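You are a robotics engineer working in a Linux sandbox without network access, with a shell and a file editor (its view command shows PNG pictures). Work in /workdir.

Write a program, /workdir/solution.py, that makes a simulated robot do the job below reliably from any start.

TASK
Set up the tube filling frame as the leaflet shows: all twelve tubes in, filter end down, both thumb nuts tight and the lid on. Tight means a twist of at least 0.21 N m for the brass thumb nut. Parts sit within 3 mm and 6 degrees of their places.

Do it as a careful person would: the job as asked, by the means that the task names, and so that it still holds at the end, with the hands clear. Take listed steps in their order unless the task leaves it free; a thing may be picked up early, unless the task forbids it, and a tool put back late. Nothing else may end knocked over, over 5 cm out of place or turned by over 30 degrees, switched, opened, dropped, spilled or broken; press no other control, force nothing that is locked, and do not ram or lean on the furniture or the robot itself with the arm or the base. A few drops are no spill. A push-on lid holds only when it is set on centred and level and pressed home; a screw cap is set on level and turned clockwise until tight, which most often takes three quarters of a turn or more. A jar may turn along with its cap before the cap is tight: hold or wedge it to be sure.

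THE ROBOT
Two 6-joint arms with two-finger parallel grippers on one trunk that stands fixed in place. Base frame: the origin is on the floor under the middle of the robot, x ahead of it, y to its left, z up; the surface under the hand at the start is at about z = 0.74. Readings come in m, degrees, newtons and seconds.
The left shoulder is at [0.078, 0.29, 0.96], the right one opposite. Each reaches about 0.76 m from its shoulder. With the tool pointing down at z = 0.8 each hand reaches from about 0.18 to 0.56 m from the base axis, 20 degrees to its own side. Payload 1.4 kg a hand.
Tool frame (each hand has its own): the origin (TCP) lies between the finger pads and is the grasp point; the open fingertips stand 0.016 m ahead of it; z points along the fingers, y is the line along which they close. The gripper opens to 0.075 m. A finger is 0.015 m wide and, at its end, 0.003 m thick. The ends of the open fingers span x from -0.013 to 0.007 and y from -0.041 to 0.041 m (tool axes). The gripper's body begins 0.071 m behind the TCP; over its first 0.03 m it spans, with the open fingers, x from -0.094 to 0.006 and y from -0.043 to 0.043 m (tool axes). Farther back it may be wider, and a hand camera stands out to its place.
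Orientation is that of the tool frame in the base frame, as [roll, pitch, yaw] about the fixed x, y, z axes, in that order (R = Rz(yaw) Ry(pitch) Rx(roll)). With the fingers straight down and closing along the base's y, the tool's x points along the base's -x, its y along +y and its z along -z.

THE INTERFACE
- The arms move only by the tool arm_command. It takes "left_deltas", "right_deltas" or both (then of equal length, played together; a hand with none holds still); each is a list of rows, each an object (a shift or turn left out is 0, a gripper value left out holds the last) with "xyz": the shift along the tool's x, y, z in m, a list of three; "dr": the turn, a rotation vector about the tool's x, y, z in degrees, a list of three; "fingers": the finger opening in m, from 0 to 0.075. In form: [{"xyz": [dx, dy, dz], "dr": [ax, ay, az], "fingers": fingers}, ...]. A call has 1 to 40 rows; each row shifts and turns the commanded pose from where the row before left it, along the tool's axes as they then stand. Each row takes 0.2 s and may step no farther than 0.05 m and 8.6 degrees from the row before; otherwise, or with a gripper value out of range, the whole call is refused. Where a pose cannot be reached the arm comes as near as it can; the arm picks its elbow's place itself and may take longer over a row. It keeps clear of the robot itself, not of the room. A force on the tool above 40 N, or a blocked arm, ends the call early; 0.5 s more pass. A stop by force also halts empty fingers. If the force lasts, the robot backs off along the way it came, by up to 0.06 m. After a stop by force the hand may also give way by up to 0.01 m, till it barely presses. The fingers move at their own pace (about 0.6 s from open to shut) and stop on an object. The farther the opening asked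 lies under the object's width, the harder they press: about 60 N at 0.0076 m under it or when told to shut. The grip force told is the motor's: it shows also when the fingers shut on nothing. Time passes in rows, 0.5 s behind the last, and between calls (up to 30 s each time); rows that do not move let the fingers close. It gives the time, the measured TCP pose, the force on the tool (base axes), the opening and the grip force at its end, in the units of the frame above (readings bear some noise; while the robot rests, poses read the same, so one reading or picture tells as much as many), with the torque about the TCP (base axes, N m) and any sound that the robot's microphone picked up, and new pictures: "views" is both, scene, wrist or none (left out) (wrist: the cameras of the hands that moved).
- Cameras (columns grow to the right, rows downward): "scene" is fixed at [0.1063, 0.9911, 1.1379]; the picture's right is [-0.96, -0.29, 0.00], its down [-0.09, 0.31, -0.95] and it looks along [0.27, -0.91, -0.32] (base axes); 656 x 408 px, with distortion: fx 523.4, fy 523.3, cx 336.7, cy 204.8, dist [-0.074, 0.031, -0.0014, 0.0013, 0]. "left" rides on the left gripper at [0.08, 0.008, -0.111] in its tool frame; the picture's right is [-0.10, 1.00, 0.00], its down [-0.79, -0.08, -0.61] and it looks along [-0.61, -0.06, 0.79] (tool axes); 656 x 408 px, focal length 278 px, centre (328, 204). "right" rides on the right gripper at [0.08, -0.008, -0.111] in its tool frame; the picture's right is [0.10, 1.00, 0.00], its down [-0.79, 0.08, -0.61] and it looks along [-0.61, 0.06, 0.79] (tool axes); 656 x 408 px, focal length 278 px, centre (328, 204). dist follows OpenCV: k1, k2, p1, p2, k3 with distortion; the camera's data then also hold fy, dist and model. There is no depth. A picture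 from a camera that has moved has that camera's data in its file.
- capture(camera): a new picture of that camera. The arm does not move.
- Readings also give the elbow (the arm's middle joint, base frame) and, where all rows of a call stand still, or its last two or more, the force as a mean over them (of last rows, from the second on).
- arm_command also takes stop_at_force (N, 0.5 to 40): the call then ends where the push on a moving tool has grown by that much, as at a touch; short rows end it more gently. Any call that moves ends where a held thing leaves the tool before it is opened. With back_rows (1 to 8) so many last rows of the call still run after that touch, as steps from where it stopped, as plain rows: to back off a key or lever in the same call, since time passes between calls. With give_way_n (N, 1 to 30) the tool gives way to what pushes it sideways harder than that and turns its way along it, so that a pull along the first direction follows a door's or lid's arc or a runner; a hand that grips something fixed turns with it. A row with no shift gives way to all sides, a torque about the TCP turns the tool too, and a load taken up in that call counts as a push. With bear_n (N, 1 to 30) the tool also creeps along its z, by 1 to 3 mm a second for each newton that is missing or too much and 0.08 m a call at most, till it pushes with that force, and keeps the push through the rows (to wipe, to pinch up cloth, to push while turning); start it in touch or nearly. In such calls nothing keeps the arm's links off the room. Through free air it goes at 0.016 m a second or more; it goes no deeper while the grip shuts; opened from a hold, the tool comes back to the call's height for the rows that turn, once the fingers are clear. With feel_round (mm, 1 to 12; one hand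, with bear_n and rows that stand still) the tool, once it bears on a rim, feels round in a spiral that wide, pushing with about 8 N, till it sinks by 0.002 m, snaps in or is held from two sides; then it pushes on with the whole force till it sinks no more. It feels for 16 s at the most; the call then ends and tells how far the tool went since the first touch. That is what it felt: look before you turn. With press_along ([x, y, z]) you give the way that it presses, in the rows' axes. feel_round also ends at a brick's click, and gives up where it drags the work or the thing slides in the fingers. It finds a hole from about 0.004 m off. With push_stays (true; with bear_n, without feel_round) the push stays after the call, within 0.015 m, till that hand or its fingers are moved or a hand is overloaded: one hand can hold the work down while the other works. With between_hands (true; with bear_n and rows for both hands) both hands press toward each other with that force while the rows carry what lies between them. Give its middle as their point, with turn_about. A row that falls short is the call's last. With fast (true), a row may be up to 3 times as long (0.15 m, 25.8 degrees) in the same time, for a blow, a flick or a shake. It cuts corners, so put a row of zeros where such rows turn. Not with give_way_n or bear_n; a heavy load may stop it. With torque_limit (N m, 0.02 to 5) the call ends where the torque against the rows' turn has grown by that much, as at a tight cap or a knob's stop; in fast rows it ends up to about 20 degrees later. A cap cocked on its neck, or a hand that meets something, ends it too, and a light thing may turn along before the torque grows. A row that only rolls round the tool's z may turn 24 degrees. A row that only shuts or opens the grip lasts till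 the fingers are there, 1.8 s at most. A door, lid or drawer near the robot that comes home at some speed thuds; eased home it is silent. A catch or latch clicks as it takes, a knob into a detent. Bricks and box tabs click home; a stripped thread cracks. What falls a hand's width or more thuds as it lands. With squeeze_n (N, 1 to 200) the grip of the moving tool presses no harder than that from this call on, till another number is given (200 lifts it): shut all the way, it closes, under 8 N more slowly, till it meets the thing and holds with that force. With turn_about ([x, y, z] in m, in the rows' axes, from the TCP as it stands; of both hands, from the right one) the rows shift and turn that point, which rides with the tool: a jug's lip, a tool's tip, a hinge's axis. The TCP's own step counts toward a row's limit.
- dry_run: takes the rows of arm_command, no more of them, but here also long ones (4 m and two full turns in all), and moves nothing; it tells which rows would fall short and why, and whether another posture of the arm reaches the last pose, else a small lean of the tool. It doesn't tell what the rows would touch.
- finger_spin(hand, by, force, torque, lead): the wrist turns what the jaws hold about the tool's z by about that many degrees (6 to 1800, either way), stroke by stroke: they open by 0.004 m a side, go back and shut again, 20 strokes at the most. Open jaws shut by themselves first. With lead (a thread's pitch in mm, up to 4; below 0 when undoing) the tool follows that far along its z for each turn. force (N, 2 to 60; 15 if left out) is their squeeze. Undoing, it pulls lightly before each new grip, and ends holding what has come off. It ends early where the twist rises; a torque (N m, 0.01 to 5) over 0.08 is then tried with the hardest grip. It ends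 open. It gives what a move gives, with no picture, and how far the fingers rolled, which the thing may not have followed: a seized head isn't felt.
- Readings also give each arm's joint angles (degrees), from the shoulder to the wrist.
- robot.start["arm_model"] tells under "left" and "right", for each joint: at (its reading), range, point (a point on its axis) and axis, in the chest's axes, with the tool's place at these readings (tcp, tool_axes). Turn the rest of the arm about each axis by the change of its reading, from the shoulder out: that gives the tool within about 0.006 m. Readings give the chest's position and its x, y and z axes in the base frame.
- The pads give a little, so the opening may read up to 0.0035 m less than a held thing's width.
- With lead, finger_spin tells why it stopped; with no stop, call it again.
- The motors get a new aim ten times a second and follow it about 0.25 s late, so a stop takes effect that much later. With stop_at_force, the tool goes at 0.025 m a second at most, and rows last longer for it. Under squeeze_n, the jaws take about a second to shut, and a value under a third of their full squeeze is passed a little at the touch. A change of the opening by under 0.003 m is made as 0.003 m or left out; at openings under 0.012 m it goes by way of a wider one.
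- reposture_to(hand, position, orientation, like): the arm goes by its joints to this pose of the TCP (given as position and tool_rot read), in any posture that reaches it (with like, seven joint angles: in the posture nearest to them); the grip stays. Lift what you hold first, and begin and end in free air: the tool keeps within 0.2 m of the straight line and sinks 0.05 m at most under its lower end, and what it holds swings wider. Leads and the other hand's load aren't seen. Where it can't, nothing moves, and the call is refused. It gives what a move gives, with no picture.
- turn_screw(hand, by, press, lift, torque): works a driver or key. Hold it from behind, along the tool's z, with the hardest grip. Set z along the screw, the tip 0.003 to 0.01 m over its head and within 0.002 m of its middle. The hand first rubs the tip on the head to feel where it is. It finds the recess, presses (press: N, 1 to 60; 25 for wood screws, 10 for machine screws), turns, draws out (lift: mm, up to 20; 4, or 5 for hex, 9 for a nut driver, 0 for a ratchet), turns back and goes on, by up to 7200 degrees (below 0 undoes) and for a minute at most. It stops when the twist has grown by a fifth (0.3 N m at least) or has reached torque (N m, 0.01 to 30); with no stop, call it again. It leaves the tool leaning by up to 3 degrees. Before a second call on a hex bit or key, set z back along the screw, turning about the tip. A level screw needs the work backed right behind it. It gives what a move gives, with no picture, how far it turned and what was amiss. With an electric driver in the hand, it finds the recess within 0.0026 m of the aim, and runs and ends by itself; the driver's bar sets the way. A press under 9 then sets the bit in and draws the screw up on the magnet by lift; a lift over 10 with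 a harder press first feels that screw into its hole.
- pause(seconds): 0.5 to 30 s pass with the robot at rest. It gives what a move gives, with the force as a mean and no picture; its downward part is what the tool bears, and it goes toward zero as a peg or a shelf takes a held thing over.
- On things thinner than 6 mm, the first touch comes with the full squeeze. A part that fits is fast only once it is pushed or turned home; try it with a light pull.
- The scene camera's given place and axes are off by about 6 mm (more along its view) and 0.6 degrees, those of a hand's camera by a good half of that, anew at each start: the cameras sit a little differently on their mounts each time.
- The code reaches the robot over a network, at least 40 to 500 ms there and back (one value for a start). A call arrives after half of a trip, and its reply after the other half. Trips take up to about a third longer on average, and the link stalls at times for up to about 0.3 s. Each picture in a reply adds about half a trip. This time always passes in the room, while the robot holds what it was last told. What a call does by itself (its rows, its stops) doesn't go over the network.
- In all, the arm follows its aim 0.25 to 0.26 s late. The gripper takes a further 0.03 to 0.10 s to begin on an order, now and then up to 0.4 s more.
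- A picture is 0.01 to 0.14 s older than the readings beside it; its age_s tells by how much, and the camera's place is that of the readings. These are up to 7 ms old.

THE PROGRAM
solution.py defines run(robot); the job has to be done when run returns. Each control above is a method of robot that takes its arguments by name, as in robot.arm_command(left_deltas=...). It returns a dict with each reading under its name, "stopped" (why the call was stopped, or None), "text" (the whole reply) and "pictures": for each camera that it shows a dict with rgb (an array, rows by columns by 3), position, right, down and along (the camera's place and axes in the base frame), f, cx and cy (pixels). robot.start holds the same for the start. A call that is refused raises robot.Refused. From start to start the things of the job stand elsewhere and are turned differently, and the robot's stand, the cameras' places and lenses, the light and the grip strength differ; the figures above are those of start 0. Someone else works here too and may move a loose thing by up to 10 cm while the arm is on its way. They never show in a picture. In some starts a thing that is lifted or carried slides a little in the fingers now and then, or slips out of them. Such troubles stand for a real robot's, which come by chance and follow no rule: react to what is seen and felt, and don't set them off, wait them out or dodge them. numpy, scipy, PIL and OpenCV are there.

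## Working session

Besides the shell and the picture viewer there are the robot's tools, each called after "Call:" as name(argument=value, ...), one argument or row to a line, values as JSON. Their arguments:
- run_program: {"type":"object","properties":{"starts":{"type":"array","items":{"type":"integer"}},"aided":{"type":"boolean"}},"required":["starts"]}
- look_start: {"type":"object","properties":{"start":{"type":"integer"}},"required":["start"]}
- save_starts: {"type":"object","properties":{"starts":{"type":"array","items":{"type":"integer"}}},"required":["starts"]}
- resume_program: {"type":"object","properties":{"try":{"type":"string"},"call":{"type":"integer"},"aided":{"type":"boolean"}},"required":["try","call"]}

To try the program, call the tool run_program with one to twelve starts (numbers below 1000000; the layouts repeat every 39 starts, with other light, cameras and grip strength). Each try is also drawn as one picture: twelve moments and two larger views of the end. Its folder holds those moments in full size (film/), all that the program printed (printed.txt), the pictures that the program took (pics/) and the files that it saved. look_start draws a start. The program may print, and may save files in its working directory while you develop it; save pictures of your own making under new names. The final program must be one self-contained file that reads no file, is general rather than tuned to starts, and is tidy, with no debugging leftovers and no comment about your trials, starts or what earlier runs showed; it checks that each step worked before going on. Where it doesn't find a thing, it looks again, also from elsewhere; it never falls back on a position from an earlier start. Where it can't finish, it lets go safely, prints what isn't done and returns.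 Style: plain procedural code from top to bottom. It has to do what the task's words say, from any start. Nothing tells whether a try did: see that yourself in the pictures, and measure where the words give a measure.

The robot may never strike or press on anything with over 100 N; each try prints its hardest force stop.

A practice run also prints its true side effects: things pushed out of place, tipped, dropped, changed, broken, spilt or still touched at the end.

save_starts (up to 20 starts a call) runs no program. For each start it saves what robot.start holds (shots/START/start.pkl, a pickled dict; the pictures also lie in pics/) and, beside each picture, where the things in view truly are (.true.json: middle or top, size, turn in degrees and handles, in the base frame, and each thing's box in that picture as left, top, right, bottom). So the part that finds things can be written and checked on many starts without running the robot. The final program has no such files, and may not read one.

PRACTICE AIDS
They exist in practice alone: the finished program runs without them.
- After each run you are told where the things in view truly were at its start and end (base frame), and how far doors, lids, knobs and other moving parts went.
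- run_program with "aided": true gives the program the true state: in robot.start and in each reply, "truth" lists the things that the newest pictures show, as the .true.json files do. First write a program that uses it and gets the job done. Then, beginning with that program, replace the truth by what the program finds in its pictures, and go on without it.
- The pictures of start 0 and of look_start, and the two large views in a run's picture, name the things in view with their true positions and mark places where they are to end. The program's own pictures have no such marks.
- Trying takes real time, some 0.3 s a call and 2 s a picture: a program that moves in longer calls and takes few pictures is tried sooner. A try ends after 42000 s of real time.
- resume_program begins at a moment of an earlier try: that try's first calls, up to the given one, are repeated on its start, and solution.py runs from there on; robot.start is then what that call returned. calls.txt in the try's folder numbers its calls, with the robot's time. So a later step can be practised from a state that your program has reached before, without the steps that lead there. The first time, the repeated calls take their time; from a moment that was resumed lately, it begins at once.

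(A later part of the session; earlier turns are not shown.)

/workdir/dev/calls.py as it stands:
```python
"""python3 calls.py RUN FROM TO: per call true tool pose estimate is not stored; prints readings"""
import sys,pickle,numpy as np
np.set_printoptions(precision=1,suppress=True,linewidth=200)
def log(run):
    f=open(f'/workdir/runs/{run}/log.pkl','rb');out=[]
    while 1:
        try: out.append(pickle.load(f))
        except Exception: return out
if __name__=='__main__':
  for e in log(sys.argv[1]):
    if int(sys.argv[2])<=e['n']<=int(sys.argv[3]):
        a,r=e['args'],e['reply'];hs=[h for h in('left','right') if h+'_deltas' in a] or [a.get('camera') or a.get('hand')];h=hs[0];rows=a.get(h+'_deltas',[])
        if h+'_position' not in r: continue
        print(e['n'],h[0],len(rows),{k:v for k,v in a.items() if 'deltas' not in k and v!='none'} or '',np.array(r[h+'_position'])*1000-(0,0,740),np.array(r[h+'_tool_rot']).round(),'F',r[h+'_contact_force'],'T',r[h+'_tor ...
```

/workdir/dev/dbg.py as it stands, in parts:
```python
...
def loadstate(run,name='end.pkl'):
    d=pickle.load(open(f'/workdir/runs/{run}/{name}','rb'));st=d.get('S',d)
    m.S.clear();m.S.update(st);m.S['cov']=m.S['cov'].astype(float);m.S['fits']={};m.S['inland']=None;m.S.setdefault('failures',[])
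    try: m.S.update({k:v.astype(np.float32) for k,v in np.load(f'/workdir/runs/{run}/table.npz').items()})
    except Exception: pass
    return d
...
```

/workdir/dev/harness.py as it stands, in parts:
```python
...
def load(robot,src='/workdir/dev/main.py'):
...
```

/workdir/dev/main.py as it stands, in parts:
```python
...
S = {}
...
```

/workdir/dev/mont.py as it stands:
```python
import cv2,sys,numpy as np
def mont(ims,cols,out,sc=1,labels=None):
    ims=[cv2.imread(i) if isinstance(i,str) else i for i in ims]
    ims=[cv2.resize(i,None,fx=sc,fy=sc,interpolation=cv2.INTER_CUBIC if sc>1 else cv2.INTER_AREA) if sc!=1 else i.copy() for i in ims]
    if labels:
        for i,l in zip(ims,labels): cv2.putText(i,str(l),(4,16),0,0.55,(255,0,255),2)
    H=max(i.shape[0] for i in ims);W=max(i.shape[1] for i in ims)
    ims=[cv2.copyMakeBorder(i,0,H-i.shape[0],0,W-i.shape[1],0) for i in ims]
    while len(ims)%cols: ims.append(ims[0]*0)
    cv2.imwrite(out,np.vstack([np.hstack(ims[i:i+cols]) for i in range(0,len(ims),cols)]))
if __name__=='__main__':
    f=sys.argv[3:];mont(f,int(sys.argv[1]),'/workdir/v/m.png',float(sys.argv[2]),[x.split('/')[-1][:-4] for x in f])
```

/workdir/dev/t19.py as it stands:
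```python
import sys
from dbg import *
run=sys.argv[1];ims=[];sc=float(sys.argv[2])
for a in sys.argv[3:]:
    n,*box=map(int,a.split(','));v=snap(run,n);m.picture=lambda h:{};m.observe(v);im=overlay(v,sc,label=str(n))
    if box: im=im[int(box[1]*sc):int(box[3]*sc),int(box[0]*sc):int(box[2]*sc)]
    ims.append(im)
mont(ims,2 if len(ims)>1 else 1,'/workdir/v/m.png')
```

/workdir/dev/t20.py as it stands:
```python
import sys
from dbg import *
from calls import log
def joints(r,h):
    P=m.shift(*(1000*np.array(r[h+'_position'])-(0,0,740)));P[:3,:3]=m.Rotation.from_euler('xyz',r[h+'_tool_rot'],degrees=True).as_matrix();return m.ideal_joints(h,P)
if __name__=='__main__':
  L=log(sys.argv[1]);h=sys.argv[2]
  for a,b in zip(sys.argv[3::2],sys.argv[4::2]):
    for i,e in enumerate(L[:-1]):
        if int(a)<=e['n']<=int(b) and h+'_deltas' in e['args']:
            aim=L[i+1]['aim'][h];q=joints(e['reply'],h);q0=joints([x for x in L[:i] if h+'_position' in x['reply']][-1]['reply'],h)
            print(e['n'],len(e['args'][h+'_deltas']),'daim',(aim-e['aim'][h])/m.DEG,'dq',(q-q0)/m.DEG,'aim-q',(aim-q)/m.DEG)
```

```bash
cd /workdir/dev; export PYTHONPATH=.:$PYTHONPATH; cat t73.py; python3 - <<'E'
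import pickle,numpy as np
from dbg import *
loadstate('047_start314')
f=open('/workdir/runs/047_start314/log.pkl','rb')
print('offset',m.S['arms'][30:36]/m.DEG,'sag',m.S['arms'][36:42]/m.DEG)
while True:
    try: d=pickle.load(f)
    except EOFError: break
    if d['n']>=300 and ('right_deltas' in d['args'] or d['call']=='reposture_to'):
        r=d['reply'];print(d['n'],d['call'],len(d['args'].get('right_deltas',[])),r['right_joint angles'],'aim before',np.degrees(d['aim']['right']).round(1),r['right_position'])
d=pickle.load(open('/workdir/runs/047_start314/snap/133.pkl','rb'))
E
grep -n -B12 -A14 "c231 p78 t617    RAISE\|c231 p78 t617.*RAISE" ../runs/047_start318/trace.txt | cut -c1-150 | head -70
```

```text
import sys
from dbg import *
from calls import log
from t20 import joints
np.set_printoptions(precision=2,suppress=True,linewidth=200)
L=log(sys.argv[1]);h=sys.argv[2]
for i,e in enumerate(L[:-1]):
    if int(sys.argv[3])<=e['n']<=int(sys.argv[4]) and h+'_deltas' in e['args']:
        aim=L[i+1]['aim'][h];q=joints(e['reply'],h);q0=joints([x for x in L[:i] if h+'_position' in x['reply']][-1]['reply'],h)
        print(e['n'],'q',q[:4]/m.DEG,'daim',((aim-e['aim'][h])/m.DEG)[:4],'dq',((q-q0)/m.DEG)[:4],'aim-q',((aim-q)/m.DEG)[:4],e['reply'][h+'_joint angles'][:5])
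offset [ 0.38  0.58  0.24 -1.77  0.68  0.76] sag [0.   0.04 0.03 0.33 1.19 0.3 ]
337 arm_command 32 [39.0, -58.8, 0.0, 108.3, 80.4, 98.8, 22.0] aim before [ 23.1  37.6  66.   43.6 -35.  -38.9] [0.1435, -0.2441, 1.1158]
338 reposture_to 0 [37.7, -58.7, 0.0, 108.2, 80.5, 98.3, 21.6] aim before [-145.6  -40.4  110.3  160.4   -5.3 -161. ] [0.1437, -0.2453, 1.1156]
340 arm_command 2 [37.7, -58.7, 0.0, 108.1, 80.5, 98.2, 21.6] aim before [-145.6  -40.4  110.3  160.4   -5.3 -161. ] [0.1436, -0.2451, 1.1159]
346 arm_command 35 [47.0, -59.5, 0.0, 107.5, 86.7, 95.6, 31.0] aim before [-145.6  -40.4  110.3  160.4   -5.3 -161. ] [0.1095, -0.2375, 1.1055]
347 reposture_to 0 [50.3, -59.5, 0.0, 107.4, 87.8, 96.8, 32.8] aim before [-132.4  -39.   109.8  154.4   -5.9 -148.6] [0.1058, -0.2385, 1.1038]
349 arm_command 2 [51.7, -59.4, 0.0, 107.3, 88.0, 98.3, 34.0] aim before [-132.4  -39.   109.8  154.4   -5.9 -148.6] [0.1073, -0.2398, 1.1039]
354 arm_command 31 [47.9, -59.6, 0.0, 107.5, 87.3, 96.2, 32.5] aim before [-132.4  -39.   109.8  154.4   -5.9 -148.6] [0.1083, -0.2384, 1.1047]
355 reposture_to 0 [48.1, -59.6, 0.0, 107.5, 87.4, 96.4, 32.5] aim before [-132.2  -38.9  109.8  153.9   -6.2 -147.6] [0.1081, -0.2388, 1.1045]
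357 arm_command 2 [48.9, -59.6, 0.0, 107.5, 87.5, 96.6, 32.7] aim before [-132.2  -38.9  109.8  153.9   -6.2 -147.6] [0.1074, -0.2385, 1.104]
362 arm_command 28 [44.8, -59.8, 0.0, 107.5, 87.1, 93.7, 31.3] aim before [-132.2  -38.9  109.8  153.9   -6.2 -147.6] [0.1068, -0.237, 1.1053]
363 reposture_to 0 [46.9, -59.7, 0.0, 107.5, 87.7, 94.7, 32.3] aim before [-134.6  -38.7  109.8  154.1   -4.2 -148.3] [0.1047, -0.2379, 1.104]
365 arm_command 2 [47.3, -59.7, 0.0, 107.5, 87.8, 95.1, 32.7] aim before [-134.6  -38.7  109.8  154.1   -4.2 -148.3] [0.1049, -0.2381, 1.1039]
373 arm_command 33 [43.6, -60.0, 0.0, 107.6, 87.2, 92.8, 31.2] aim before [-134.6  -38.7  109.8  154.1   -4.2 -148.3] [0.1052, -0.2367, 1.1044]
374 reposture_to 0 [44.1, -60.0, 0.0, 107.7, 87.2, 92.8, 31.1] aim before [-136.1  -38.7  110.   153.8   -3.  -148.6] [0.1048, -0.2365, 1.1043]
376 arm_command 2 [44.3, -60.0, 0.0, 107.7, 87.3, 92.9, 31.3] aim before [-136.1  -38.7  110.   153.8   -3.  -148.6] [0.1046, -0.2366, 1.1043]
381 arm_command 34 [41.9, -60.1, 0.0, 107.8, 86.9, 91.3, 30.5] aim before [-136.1  -38.7  110.   153.8   -3.  -148.6] [0.1047, -0.235, 1.1049]
382 reposture_to 0 [44.8, -60.1, 0.0, 107.8, 87.6, 92.8, 32.1] aim before [-138.1  -38.7  110.1  154.    -1.3 -149.4] [0.1026, -0.2359, 1.1034]
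165-c219 p75 t576      see l 13 bad: t11 t12 
166-c220 p76 t580      see l 4 bad: rack t2 
167-c220 p76 t580     detect (,) rack [364.2 191.2] 170 ()
168-c220 p76 t580      = 0.81
169-c220 p76 t580     confirm rack
170-c222 p77 t589      detect ({}) rack [364.5 191.1] 130 ()
171-c222 p77 t589       = 0.76
172-c222 p77 t589       see r 18 bad: t5 
173-c222 p77 t589  persist advance tube 5
174-c222 p77 t589   pick left tube 5 (<-1,-3,89>,<-1,-3,89>)
175-c225 p78 t603     see l 17 bad: t5 
176-c229 p78 t612    grip left tube 5
177:c231 p78 t617     RAISE the fingers met 0 mm instead of the tube
178-c231 p78 t617   PRINT Trying again: the fingers met 0 mm instead of the 
179-c231 p78 t617   recover
180-c233 p78 t620   locate tube 5
181-c233 p78 t620    confirm tube 5
182-c235 p79 t625      see l 15 bad: s1 t5 
183-c236 p80 t630      see l 17 bad: t5 
184-c236 p80 t630     forget tube 5
185-c236 p80 t630    search tube 5
186-c237 p81 t632      see l 14 bad: base nut1 t2 
187-c238 p82 t636      see l 16 bad:  
188-c238 p82 t636     detect (,) tube 5 [342.1 237.2] 170 ()
189-c238 p82 t636      = 0
190-c239 p83 t639      see l 10 bad:  
191-c239 p83 t639     detect (,,) tube 5 [342.1 237.2] 170 ()
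```

```bash
cd /workdir/runs; grep -n -E "rack|tube|t[0-9]+ *$|RAISE|= [01]\.[0-9]+$" 047_start318/trace.txt | sed -n 1,75p | grep -v "held tube" | tr -s ' ' | cut -c1-110
```

```text
14:c32 p21 t135 see r 10 bad: t6 
47:c99 p30 t295 see l 12 bad: rack t11 
50:c105 p31 t308 see l 16 bad: nut2 rack held pad ok [520.3 489.2 89.2]
72:c134 p42 t365 detect ({}) rack [360.8 221.2] 130 ()
73:c134 p42 t365 = 0.74
74:c134 p42 t365 see l 15 bad: rack 
77:c139 p43 t378 detect ({}) rack [361. 221.4] 130 ()
78:c139 p43 t378 = 0.71
79:c139 p43 t378 see l 13 bad: rack t11 held block ok [525.4 271.7 94.9]
93:c160 p51 t412 see r 11 bad: rack t1 t11 t12 held block ok [395.3 -90.3 137.8]
98:c163 p52 t423 persist advance tube 1
99:c163 p52 t423 pick left tube 1 (<-1,-3,89>,<-1,-3,89>)
100:c165 p53 t429 see l 16 bad: rack t11 t12 
101:c169 p53 t438 grip left tube 1
103:c172 p54 t445 detect ({}) rack [364.9 189.7] 130 ()
106:c172 p54 t445 locate rack
107:c172 p54 t445 confirm rack
108:c173 p55 t450 detect ({}) rack [364.8 189.8] 130 ()
112:c174 p56 t456 put_in_frame left tube 1
114:c177 p57 t469 thread left tube 1 <70,14,0>
116:c181 p58 t473 watch_over left tube 1 <70,14,0>
119:c186 p60 t481 err tube [-0. -0.2 3.2] side 0.2 top 3.2 F [-6.4 -0.3 -1.1]
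121:c187 p61 t484 watch_over left tube 1 <70,14,0>
123:c188 p62 t484 err tube [-0.4 -0.1 -5.3] side 0.4 top -5.3 F [ 0. -1.7 1.6]
124:c188 p62 t484 err tube [-0.4 -0.1 -5.3] side 0.4 top -5.3 F [ 0. -1.7 1.6]
125:c189 p62 t488 let_go left tube 1 block <437,-148,24> #6
127:c191 p63 t492 persist advance tube 3
128:c191 p63 t492 pick right tube 3 (<3,-1,89>,<3,-1,89>)
129:c194 p64 t504 see r 1 bad: t2 t3 t4 t5 t6 t8 
130:c199 p64 t514 grip right tube 3
132:c202 p65 t522 detect ({}) rack [364.9 189.7] 130 ()
135:c202 p65 t522 locate rack
136:c202 p65 t522 confirm rack
138:c203 p66 t529 put_in_frame right tube 3
139:c204 p67 t534 detect ({}) rack [364.1 190.7] 130 ()
142:c205 p67 t538 thread right tube 3 <70,-14,0>
143:c210 p68 t543 detect ({}) rack [364.1 190.6] 130 ()
146:c210 p68 t543 watch_over right tube 3 <70,-14,0>
148:c211 p69 t547 err tube [ 0.1 -0.5 4.2] side 0.5 top 4.2 F [-0.2 -0. -0.4]
149:c212 p70 t550 detect ({}) rack [364.1 190.6] 130 ()
152:c212 p70 t550 watch_over right tube 3 <70,-14,0>
154:c213 p71 t550 err tube [-0.4 0.1 -9.1] side 0.4 top -9.1 F [0.7 0.1 1.6]
155:c213 p71 t550 err tube [-0.4 0.1 -9.1] side 0.4 top -9.1 F [0.7 0.1 1.6]
156:c214 p71 t554 let_go right tube 3 block <412,-160,23> #6
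157:c216 p72 t558 detect ({}) rack [364.2 190.6] 130 ()
159:c216 p72 t558 see r 10 bad: rack t11 t12 
160:c216 p72 t558 locate rack
161:c216 p72 t558 confirm rack
162:c217 p73 t565 see l 15 bad: rack t11 t12 
163:c218 p74 t570 see l 9 bad: rack t11 t12 
164:c218 p74 t570 search rack
165:c219 p75 t576 see l 13 bad: t11 t12 
166:c220 p76 t580 see l 4 bad: rack t2 
167:c220 p76 t580 detect (,) rack [364.2 191.2] 170 ()
168:c220 p76 t580 = 0.81
169:c220 p76 t580 confirm rack
170:c222 p77 t589 detect ({}) rack [364.5 191.1] 130 ()
171:c222 p77 t589 = 0.76
172:c222 p77 t589 see r 18 bad: t5 
```

```bash
cd /workdir/dev; export PYTHONPATH=.:$PYTHONPATH; python3 t19.py 047_start318 1 43 53 64 65 2>&1 | tail -8 | cut -c1-260
```

```text
(no output)
```

View /workdir/v/m.png

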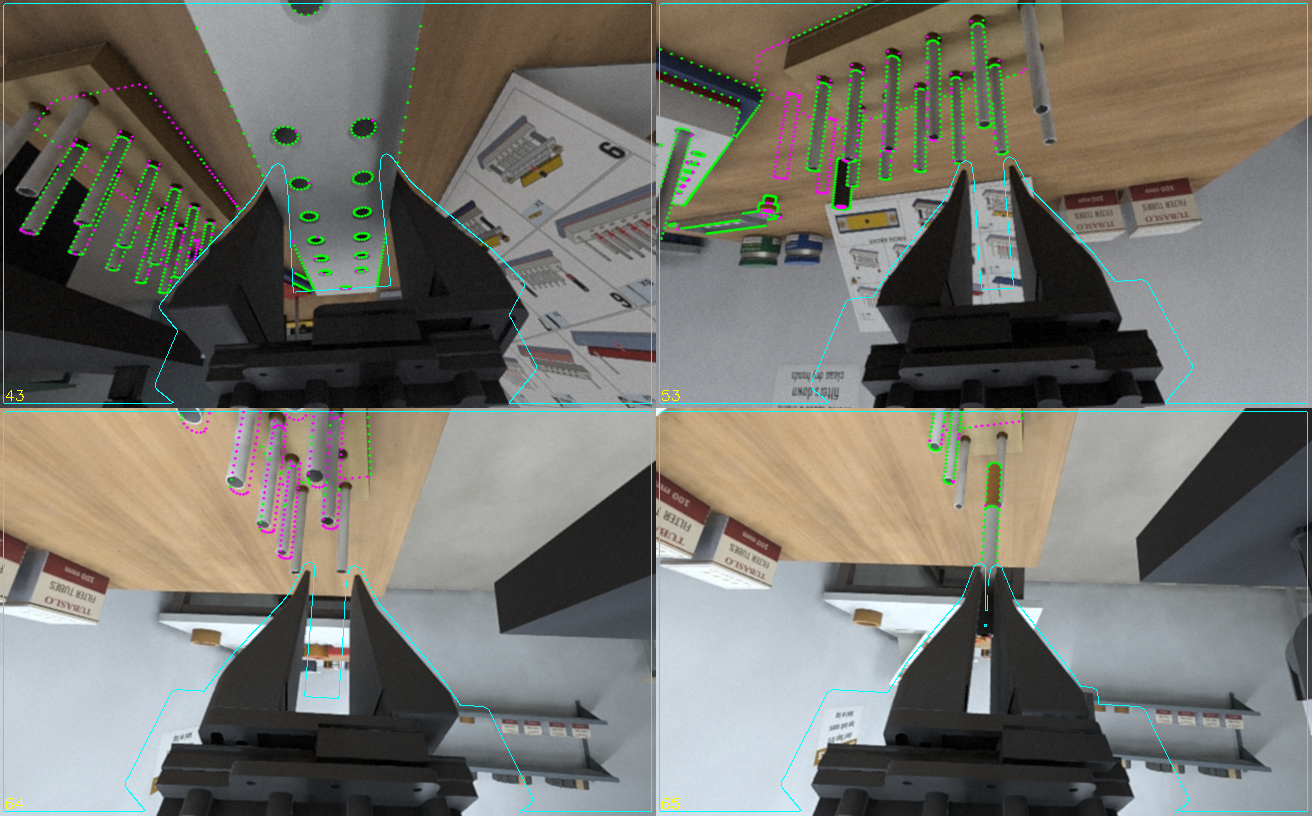

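```bash
cd /workdir; wc -l src/*.py
```

```text
   335 src/a_core.py
   512 src/b_see.py
   225 src/c_space.py
   233 src/d_move.py
   417 src/e_plan.py
   168 src/f_watch.py
   375 src/g_job.py
   138 src/h_end.py
  2403 total
```

```bash
cd /workdir; cat src/c_space.py
```

```text
# ---------------------------------------------------------------- free space

CELL, GRID_CORNER, GRID_SHAPE = 2.0, np.array([-100.0, -800.0]), (550, 850)
GRID = np.dstack([*(GRID_CORNER[:, None, None] + CELL * np.indices(GRID_SHAPE)), np.zeros(GRID_SHAPE)])
# margins sideways and upward: for grasps, for narrow ways, for wide ways, and round the centres of the arm's balls
MARGINS = ((4, 0.9), (12, 12), (24, 25), (56, 55))
SMALL_PARTS_TOP = 60
HAND_BALLS = np.array([(-44, 0, -120, 45), (-45, 0, -60, 68), (-12, 0, -10, 45), (45, 0, -120, 25), (88, 0, -120, 25)])
BALL_RADII = np.r_[[radius for _, _, radius in ARM_BALLS], HAND_BALLS[:, 3]]


def cells(points):
    index = ((points[..., :2] - GRID_CORNER) / CELL + 0.5).astype(int)
    return index[..., 0].clip(0, GRID_SHAPE[0] - 1), index[..., 1].clip(0, GRID_SHAPE[1] - 1)


def distance_from(mask):
    return CELL * cv2.distanceTransform((~mask).astype(np.uint8), cv2.DIST_L2, 5)


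def lattice(low, high, spacing):
    """Points on the faces of a box."""
    axes = [np.linspace(a, b, int(np.ceil((b - a) / spacing)) + 1) for a, b in zip(low, high)]
    points = np.stack(np.meshgrid(*axes), -1).reshape(-1, 3)
    return points[((points == low) | (points == high)).any(1)]


def solid_points(solid):
    form, _, x, y, half_x, half_y, bottom, top = solid
    if form != "rod":
        return lattice((x - half_x, y - half_y, bottom), (x + half_x, y + half_y, top), 14)
    return np.array([(x + half_x * np.cos(a), y + half_y * np.sin(a), z) for a in np.arange(12) * np.pi / 6
                     for z in np.linspace(bottom, top, 4)])


PART_POINTS = {part: [solid_points(solid) for solid in solids] for part, solids in SOLIDS.items()}
BODY_POINTS = np.vstack([lattice(low, high, 11) for low, high in HAND_BOXES])
FINGER_POINTS = np.array([(x, y, z) for z in (16, 12, 8, 3, -2, -8, -14, -21, -29, -37, -45, -53, -61)
                          for front, back, thickness in [[np.interp(-z, -FINGER[:, 0], row) for row in FINGER.T[1:]]]
                          for x in np.linspace(back, front, 2 + int((front - back) / 9)) for y in (0, thickness)])


def hand_points(hand, opening):
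    finger = FINGER_POINTS + (0, opening / 2, 0)
    return np.vstack([finger, finger * (1, -1, 1), BODY_POINTS * (1, SIDE[hand], 1)])


def part_points(name):
    """Points on a part and on all that it carries, in its own frame."""
    carried = [apply(S["pose"][child], part_points(child)) for child in children(name)]
    return np.vstack(PART_POINTS[kind(name)] + carried)


def carrier(name):
    """The hand that carries a part, or None."""
    return name if name is None or name in SIDE else carrier(S["parent"][name])


def part_heights(names):
    heights = np.zeros(GRID_SHAPE, np.float32)
    shapes = [apply(where(name), points) for name in names for points in PART_POINTS[kind(name)]]
    for points in sorted(shapes, key=lambda shape: shape[:, 2].max()):
        hull = cv2.convexHull(((points[:, :2] - GRID_CORNER)[:, ::-1] * 16 / CELL).round().astype(np.int32))
        cv2.fillConvexPoly(heights, hull, float(points[:, 2].max()), shift=4)
    return heights


def standing(skip=()):
    return [name for name in S["pose"] if carrier(name) is None and name not in skip]


def with_robot(heights):
    x, y = GRID[..., 0], GRID[..., 1]
    return np.where(x > 170, heights, np.where((x < 100) & (abs(y) < 70), 900, 150)).astype(np.float32)


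def map_table(views):
    """Find the bare table by its wood. What stands behind it is taken to be tall, the more so the farther back."""
    votes, chances = np.zeros((2,) + GRID_SHAPE)
    for view in views:
        points = apply(inverse(view["camera"]), GRID)
        index = pixel_index(view, project(view, points))
        seen = (points[..., 2] > 50) & (length(points) < 2.8 * view["camera"][2, 3]) & ~known_pixels(view, ())[index]
        votes += seen & (view["maps"][WOOD][index] > 0.6)
        chances += seen
    wood = (votes > 0.3 * chances) | (distance_from(part_heights(standing()) > 0) < 12)
    wood = distance_from(distance_from(distance_from(wood) > 3) > 12) < 9
    contours = cv2.findContours(wood.astype(np.uint8), cv2.RETR_EXTERNAL, cv2.CHAIN_APPROX_NONE)[0]
    bare = cv2.fillPoly(np.zeros(GRID_SHAPE, np.uint8), [max(contours, key=cv2.contourArea)], 1) > 0
    behind = ~bare & (bare.cumsum(0) > 0)
    aside = ~bare.any(0)
    heights = np.where(behind, np.minimum(100 + 2.5 * distance_from(~behind), 300), 110 * aside)
    S.update(ground=with_robot(heights), inland=distance_from(~bare) - distance_from(bare))


def obstacles(skip=()):
    """For each margin, the height that a point has to keep."""
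    heights, maps, reached = np.maximum(S["ground"], part_heights(standing(skip))), [], 0
    disc = np.hypot(*np.indices((5, 5)) - 2) < 2.3
    for sideways, upward in MARGINS:
        heights, reached = cv2.dilate(heights, disc.astype(np.uint8), iterations=(sideways - reached) // 4), sideways
        maps.append(np.maximum(heights, SMALL_PARTS_TOP * (sideways == 24)) + upward)
    return maps


def balls(hand, angles):
    centres = [arm_balls(hand, angles), apply(link_frames(hand, angles)[6], HAND_BALLS[:, :3])]
    return apply(stand_error(hand), np.concatenate(centres, -2))


def tool_poses(hand, angles):
    return stand_error(hand) @ link_frames(hand, angles)[6]


def angles_now(hand):
    return true_joints(hand, tool(hand))


def crowding(hand, angles, points, maps, level):
    """For rows of joint angles, how many of these tool points and of the arm's balls come too near to things."""
    places = apply(tool_poses(hand, angles).astype(np.float32), points)
    centres = balls(hand, angles)[:, :len(ARM_BALLS)]
    lower = np.where((points[:, 2] < -10) & (level == 0), 4, 0)
    at_shoulder = (length(places[..., :2] - SHOULDER[hand][:2, 3]) < 95) & (places[..., 2] < 290)
    return ((at_shoulder | (places[..., 2] - lower < maps[level][cells(places)])).sum(1)
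            + (centres[..., 2] < maps[3][cells(centres)]).sum(1))


def arm_gap(hand, angles):
    """For rows of joint angles, the gap to the other arm and to what that carries."""
    other = OTHER[hand]
    held = [apply(where(name), part_points(name)[::9]) for name in children(other)]
    centres = np.vstack([balls(other, angles_now(other))] + held)
    radii = np.r_[BALL_RADII, np.zeros(len(centres) - len(BALL_RADII))]
    return (length(balls(hand, angles)[:, :, None] - centres) - BALL_RADII[:, None] - radii).min((1, 2))


def line(start, end, step=3 * DEG):
    return np.linspace(start, end, 2 + int(abs(end - start).max() / step))


def straight(hand, start, end):
    """Joint angles along a straight way of the tool."""
    step = to_step(inverse(start) @ end)
    count = 2 + int(length(step[3:]) / 8 + length(step[:3]) / (3 * DEG))
    return true_joints(hand, np.array([start @ to_pose(share * step) for share in np.linspace(0, 1, count)]))


def way_out(hand, pose, points, maps, level):
    """The way from a pose up into free air, as joint angles.

    Where it has to, it bends toward the shoulder or back along the fingers.
    """
    rises, room = np.arange(0, 240, 8), min(0, joint_room(hand, true_joints(hand, pose)))
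    rooms = (room - 0.2 * DEG, max(room - 2.5 * DEG, -3.5 * DEG))
    backs = unit(np.array([SHOULDER[hand][:2, 3] - pose[:2, 3], -pose[:2, 2]]))
    bends = ((0, 0), (0.25, 40), (0.25, 16), (0.7, 40), (0.7, 16), (1.5, 40), (0.7, 0), (0.7, 72))
    for least_room, back, (slope, knee) in itertools.product(rooms, backs, bends):
        angles = true_joints(hand, shift(*np.outer(back, slope * np.maximum(rises - knee, 0)), rises) @ pose)
        angles = angles[np.cumprod(joint_room(hand, angles) > least_room) > 0]
        free = np.flatnonzero(crowding(hand, angles, points, maps, level) == 0)
        if len(free) and not (slope and crowding(hand, angles[1 + knee // 8:free[0] + 1], points, maps, 0).any()):
            return angles[:free[0] + 1]
    return None


def connect(hand, start, end, points, maps, level):
    """Legs in joint space from one free posture to another, found by growing a random tree from each."""
    least_gap = min(60, *arm_gap(hand, np.array([start, end])) - 1)

    def free(first, second):
        angles = line(first, second, 2 * DEG)
        return all((crowding(hand, some, points, maps, level) == 0).all() and (arm_gap(hand, some) > least_gap).all()
                   for some in (angles[::-5], angles))

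    def nearest(tree, angles):
        return tree[length((np.array([way[-1] for way in tree]) - angles) * (1, 1, 1, 0.6, 0.5, 0.3)).argmin()]

    trees, random = ([[start]], [[end]]), np.random.default_rng(0)
    way = [start, end] if free(start, end) else None
    for attempt in range(0 if way else 900):
        target = start + random.uniform(-0.2, 1.2) * (end - start) + random.normal((0, -0.4, 0, 0, 0, 0), 0.3)
        target[3] = np.pi - random.uniform(-10, 55) * DEG - target[1] - target[2]
        branch = nearest(trees[attempt % 2], target)
        target = branch[-1] + (target - branch[-1]) * min(1, random.uniform(0.1, 0.9) / length(target - branch[-1]))
        if joint_room(hand, target) > 0 and free(branch[-1], target):
            trees[attempt % 2].append(branch + [target])
            other = nearest(trees[1 - attempt % 2], target)
            if free(target, other[-1]):
                way = (branch + [target] + other[::-1])[::-1 if attempt % 2 else 1]
                break
    legs = []
    while way and len(way) > 1:
        last = next((i for i in range(len(way) - 1, 1, -1) if free(way[0], way[i])), 1)
        legs, way = legs + [line(way[0], way[last])], way[last:]
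    return legs


def ways(hand, poses, opening):
    """For wide margins and then for narrow ones: the ways out of these poses, with what is needed to join them."""
    maps = obstacles()
    held = [apply(S["pose"][name], part_points(name)) for name in children(hand)]
    points = np.vstack([hand_points(hand, opening)] + held)
    for level in (2, 1):
        legs = [way_out(hand, pose, points, maps, level) for pose in poses]
        if all(leg is not None for leg in legs):
            yield legs, (points, maps, level)


def above(hand, pose, opening):
    """The nearest pose in free air over this one."""
    for (leg,), _ in ways(hand, [pose], opening):
        return tool_poses(hand, leg[-1])
    raise RuntimeError(f"no free air over the {hand} hand's goal")


def route(hand, goal, opening):
    """Legs in joint space that take the hand and its load out, across and down to a pose."""
    for (out, back), space in ways(hand, (tool(hand), goal), opening):
        across = connect(hand, out[-1], back[-1], *space)
        if across:
            return [out] + across + [back[::-1]]
    raise RuntimeError(f"no free way for the {hand} hand")
```

```bash
cd /workdir; cat src/f_watch.py
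```

```text
# ---------------------------------------------------------------- keeping track of the parts

SURE = 0.6
TABLE_MIDDLE = np.array([480.0, 50, 0])


def tipped_poses(name):
    """The ways a part may lie after a fall: a nut on head and neck, or on its head's rim."""
    lying = (shift(-15, 0, 8.6) @ turn(1, 71.8 * DEG), shift(-15, 0, 14.25) @ turn(1, 90 * DEG)) if name in NUTS else ()
    return [turn(2, yaw * DEG) @ pose for pose in lying for yaw in YAWS[::2]]


def bulk(view, name):
    """Of a part and the long parts on it, those that a picture should show, the plainest first."""
    members = [name] + [child for child in children(name) if child in LONG_PARTS]
    return sorted((member for member in members if view["shares"][member] is not None),
                  key=view["weights"].get, reverse=True)


def agreement(view, name):
    """The share of their edges that fit."""
    weights = np.array([view["weights"][member] for member in bulk(view, name)])
    return weights @ [view["shares"][member] for member in bulk(view, name)] / max(weights.sum(), 1)


def refit(view, name, deviations, frame=None):
    """Fit a part that may have shifted a little."""
    before, shares, needed = remember(), dict(view["shares"]), max(0.66, agreement(view, name) + 0.1)
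    loosen(name, deviations, frame)
    plainest = bulk(view, name)[0]
    share = fit(view, plainest, search=True)
    if (share or 0) >= SURE:
        fit_all(view, [member for member in family(name) if member != plainest])
        view["shares"][plainest] = share
        if agreement(view, name) >= needed:
            return True
    S.update(before)
    view["shares"] = shares
    return False


def observe(view):
    """Correct the filter by a picture. Notes which parts it shows in their places, and which it should have shown."""
    held = children("left") + children("right")
    for name in held:
        loosen(name, spread(0.25, 0.25))
    fit_all(view, S["pose"])
    if max((share for share in view["shares"].values() if share is not None), default=1) < SURE:
        view.update(picture(view["hand"]))
        fit_all(view, S["pose"])
    note_camera(view)
    for name in children(None) + held:
        pose, share = where(name), agreement(view, name)
        if share >= SURE or not bulk(view, name):
            continue
        if name in held:
            if not refit(view, name, spread(4, 4)):
                refit(view, name, spread((2, 14, 2), (6, 1, 6)), tool(S["parent"][name]) @ shift(0, 0, 6))
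        elif length(pose[:3, 3] - view["camera"][:3, 3]) < 520 and not refit(view, name, on_table(3, 4)):
            if share < 0.4 and detect([view], name, pose[:2, 3], 130, tipped_poses(name)):
                fit_all(view, family(name))
            elif share < 0.35:
                S["doubted"].add(name)
    view["hidden"] = {name for name, share in view["shares"].items() if share is None}
    view["shown"] = {name for name, share in view["shares"].items() if max(share or 0, agreement(view, name)) >= SURE}
    S["doubted"] -= view["shown"]
    return view


def viewpoint(hand, points, owners, across):
    """A free pose from which this hand's camera has these points near and in plain sight, and its cost.

    It looks across a given direction if it can, and stays where it is unless another place is clearly better.
    """
    random, maps, count = S["random"], obstacles(), 1500
    centre = points.mean(0)
    yaws = azimuth(hand, shift(*centre)) / DEG + random.uniform(-85, 85, count)
    poses = pointing(0, 0, 0, yaws, random.uniform(-25, 50, count))
    rays = unit(np.c_[random.uniform((-0.8, -0.55), (0.8, -0.12), (count, 2)), np.ones(count)])
    rays *= random.uniform(200, 520, (count, 1))
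    poses[:, :3, 3] = centre - apply(poses @ S["mount"][hand], rays[:, None])[:, 0]
    poses[0] = tool(hand)
    cameras, angles = poses @ S["mount"][hand], true_joints(hand, poses)
    local, sights = apply(inverse(cameras), points), centre - cameras[:, :3, 3]
    right, down = (local[..., :2] / np.maximum(local[..., 2:], 1)).transpose(2, 0, 1)
    framed = (abs(right) < 1.1) & (down > -0.68) & (down < np.minimum(0.7 * abs(right) - 0.1, 0.4))
    costs = length(sights) / 100 + 8 * (1 - framed.mean(1)) + pose_costs(hand, poses) + 0.3 * length(angles - angles[0])
    if across is None:
        costs += random.uniform(0, 0.7, count) + 3 * (length(poses[:, :3, 3] - poses[0, :3, 3]) < 30)
    else:
        costs += 5 * (unit(sights) @ unit(across)) ** 2 + (1 if S["failures"] else -0.7) * (np.arange(count) == 0)
    chosen = np.argsort(costs)[:400]
    chosen = chosen[(costs[chosen] < IMPOSSIBLE) & (arm_gap(hand, angles[chosen]) > 75 - 12 * (chosen == 0))]
    chosen = chosen[(crowding(hand, angles[chosen], hand_points(hand, 0), maps, 2) == 0) | (chosen == 0)][:40]
    centres, found = balls(OTHER[hand], angles_now(OTHER[hand])), [(np.inf, None)]
    for i in chosen:
        sight = np.linspace(cameras[i, :3, 3], points, 15)[:-2]
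        covered = (length(sight[:, :, None] - centres) < 0.8 * BALL_RADII).any((0, 2))
        faces = occluders(cameras[i])
        faces = [each[~np.isin(faces[2] // 10, [PARTS.index(name) for name in owners])] for each in faces]
        covered |= hidden(faces, local[i], np.full(len(points), -1))
        found.append((costs[i] + 8 * covered.mean(), poses[i]))
    return min(found, key=lambda each: each[0])


def look_at(points, owners=(), hands=SIDE, across=None):
    """Take a picture of some points with the free hand that sees them better."""
    options = [(*viewpoint(hand, points, owners, across), hand) for hand in hands if not children(hand)]
    _, pose, hand = min(options, key=lambda option: option[0])
    if pose is None:
        raise RuntimeError("no place to look from")
    return observe(picture(hand) if np.allclose(pose, tool(hand)) else travel(hand, pose, 0, look=True))


def look_at_part(name, hands=SIDE):
    return look_at(apply(where(name), part_points(name)[::11]), family(name), hands)


def forget(name):
    for member in family(name)[::-1]:
        S["last"][member] = where(member)[:3, 3]
        del S["pose"][member], S["parent"][member]
        S["doubted"].discard(member)


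def confirm(name):
    """Look at a part, twice if need be. One that doesn't show is given up, unless it carries others."""
    if any(name in look_at_part(name)["shown"] for _ in range(2)):
        return True
    if not children(name):
        forget(name)
    return False


def search(name):
    """Find a part that isn't where it was thought to be: near its last place first, then all over the table."""
    centre, views = where(name)[:3, 3] if name in S["pose"] else S["last"].get(name, TABLE_MIDDLE), []
    support = SEATS[kind(name)][0] if kind(name) in SEATS else None
    for seat in seat_poses(name) if support == "base" or support and seated(support) else ():
        if length(seat[:2, 3] - centre[:2]) < 20:
            set_pose(name, support, seat, spread(0.5, (0.5, 0.5, 2)))
            if confirm(name):
                return
    for radius in (60, 110, 110, 160, 220, 300, 700, 700, 700, 700, 700, 700):
        spots = GRID[::10, ::10][(S["inland"][::10, ::10] > 0)]
        spots = spots[length(spots[:, :2] - centre[:2]) < max(radius, length(spots[:, :2] - centre[:2]).min() + 60)]
        middle = spots[S["random"].integers(len(spots))] if radius > 150 else spots.mean(0)
        views = views[-5:] + [look_at(spots[length(spots - middle) < 120])]
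        if len(views) > 1 and detect(views, name, centre[:2], radius + 60, tipped_poses(name)) and confirm(name):
            return
    raise RuntimeError(f"the {kind(name)} is nowhere to be seen")


def locate(name):
    """Make sure of where a part is."""
    if not confirm(name):
        search(name)


def clear_doubts():
    for name in PARTS:
        if name not in S["pose"]:
            search(name)
    for name in standing():
        if name in S["doubted"] and (name != "rack" or children(name)):
            locate(name)
```

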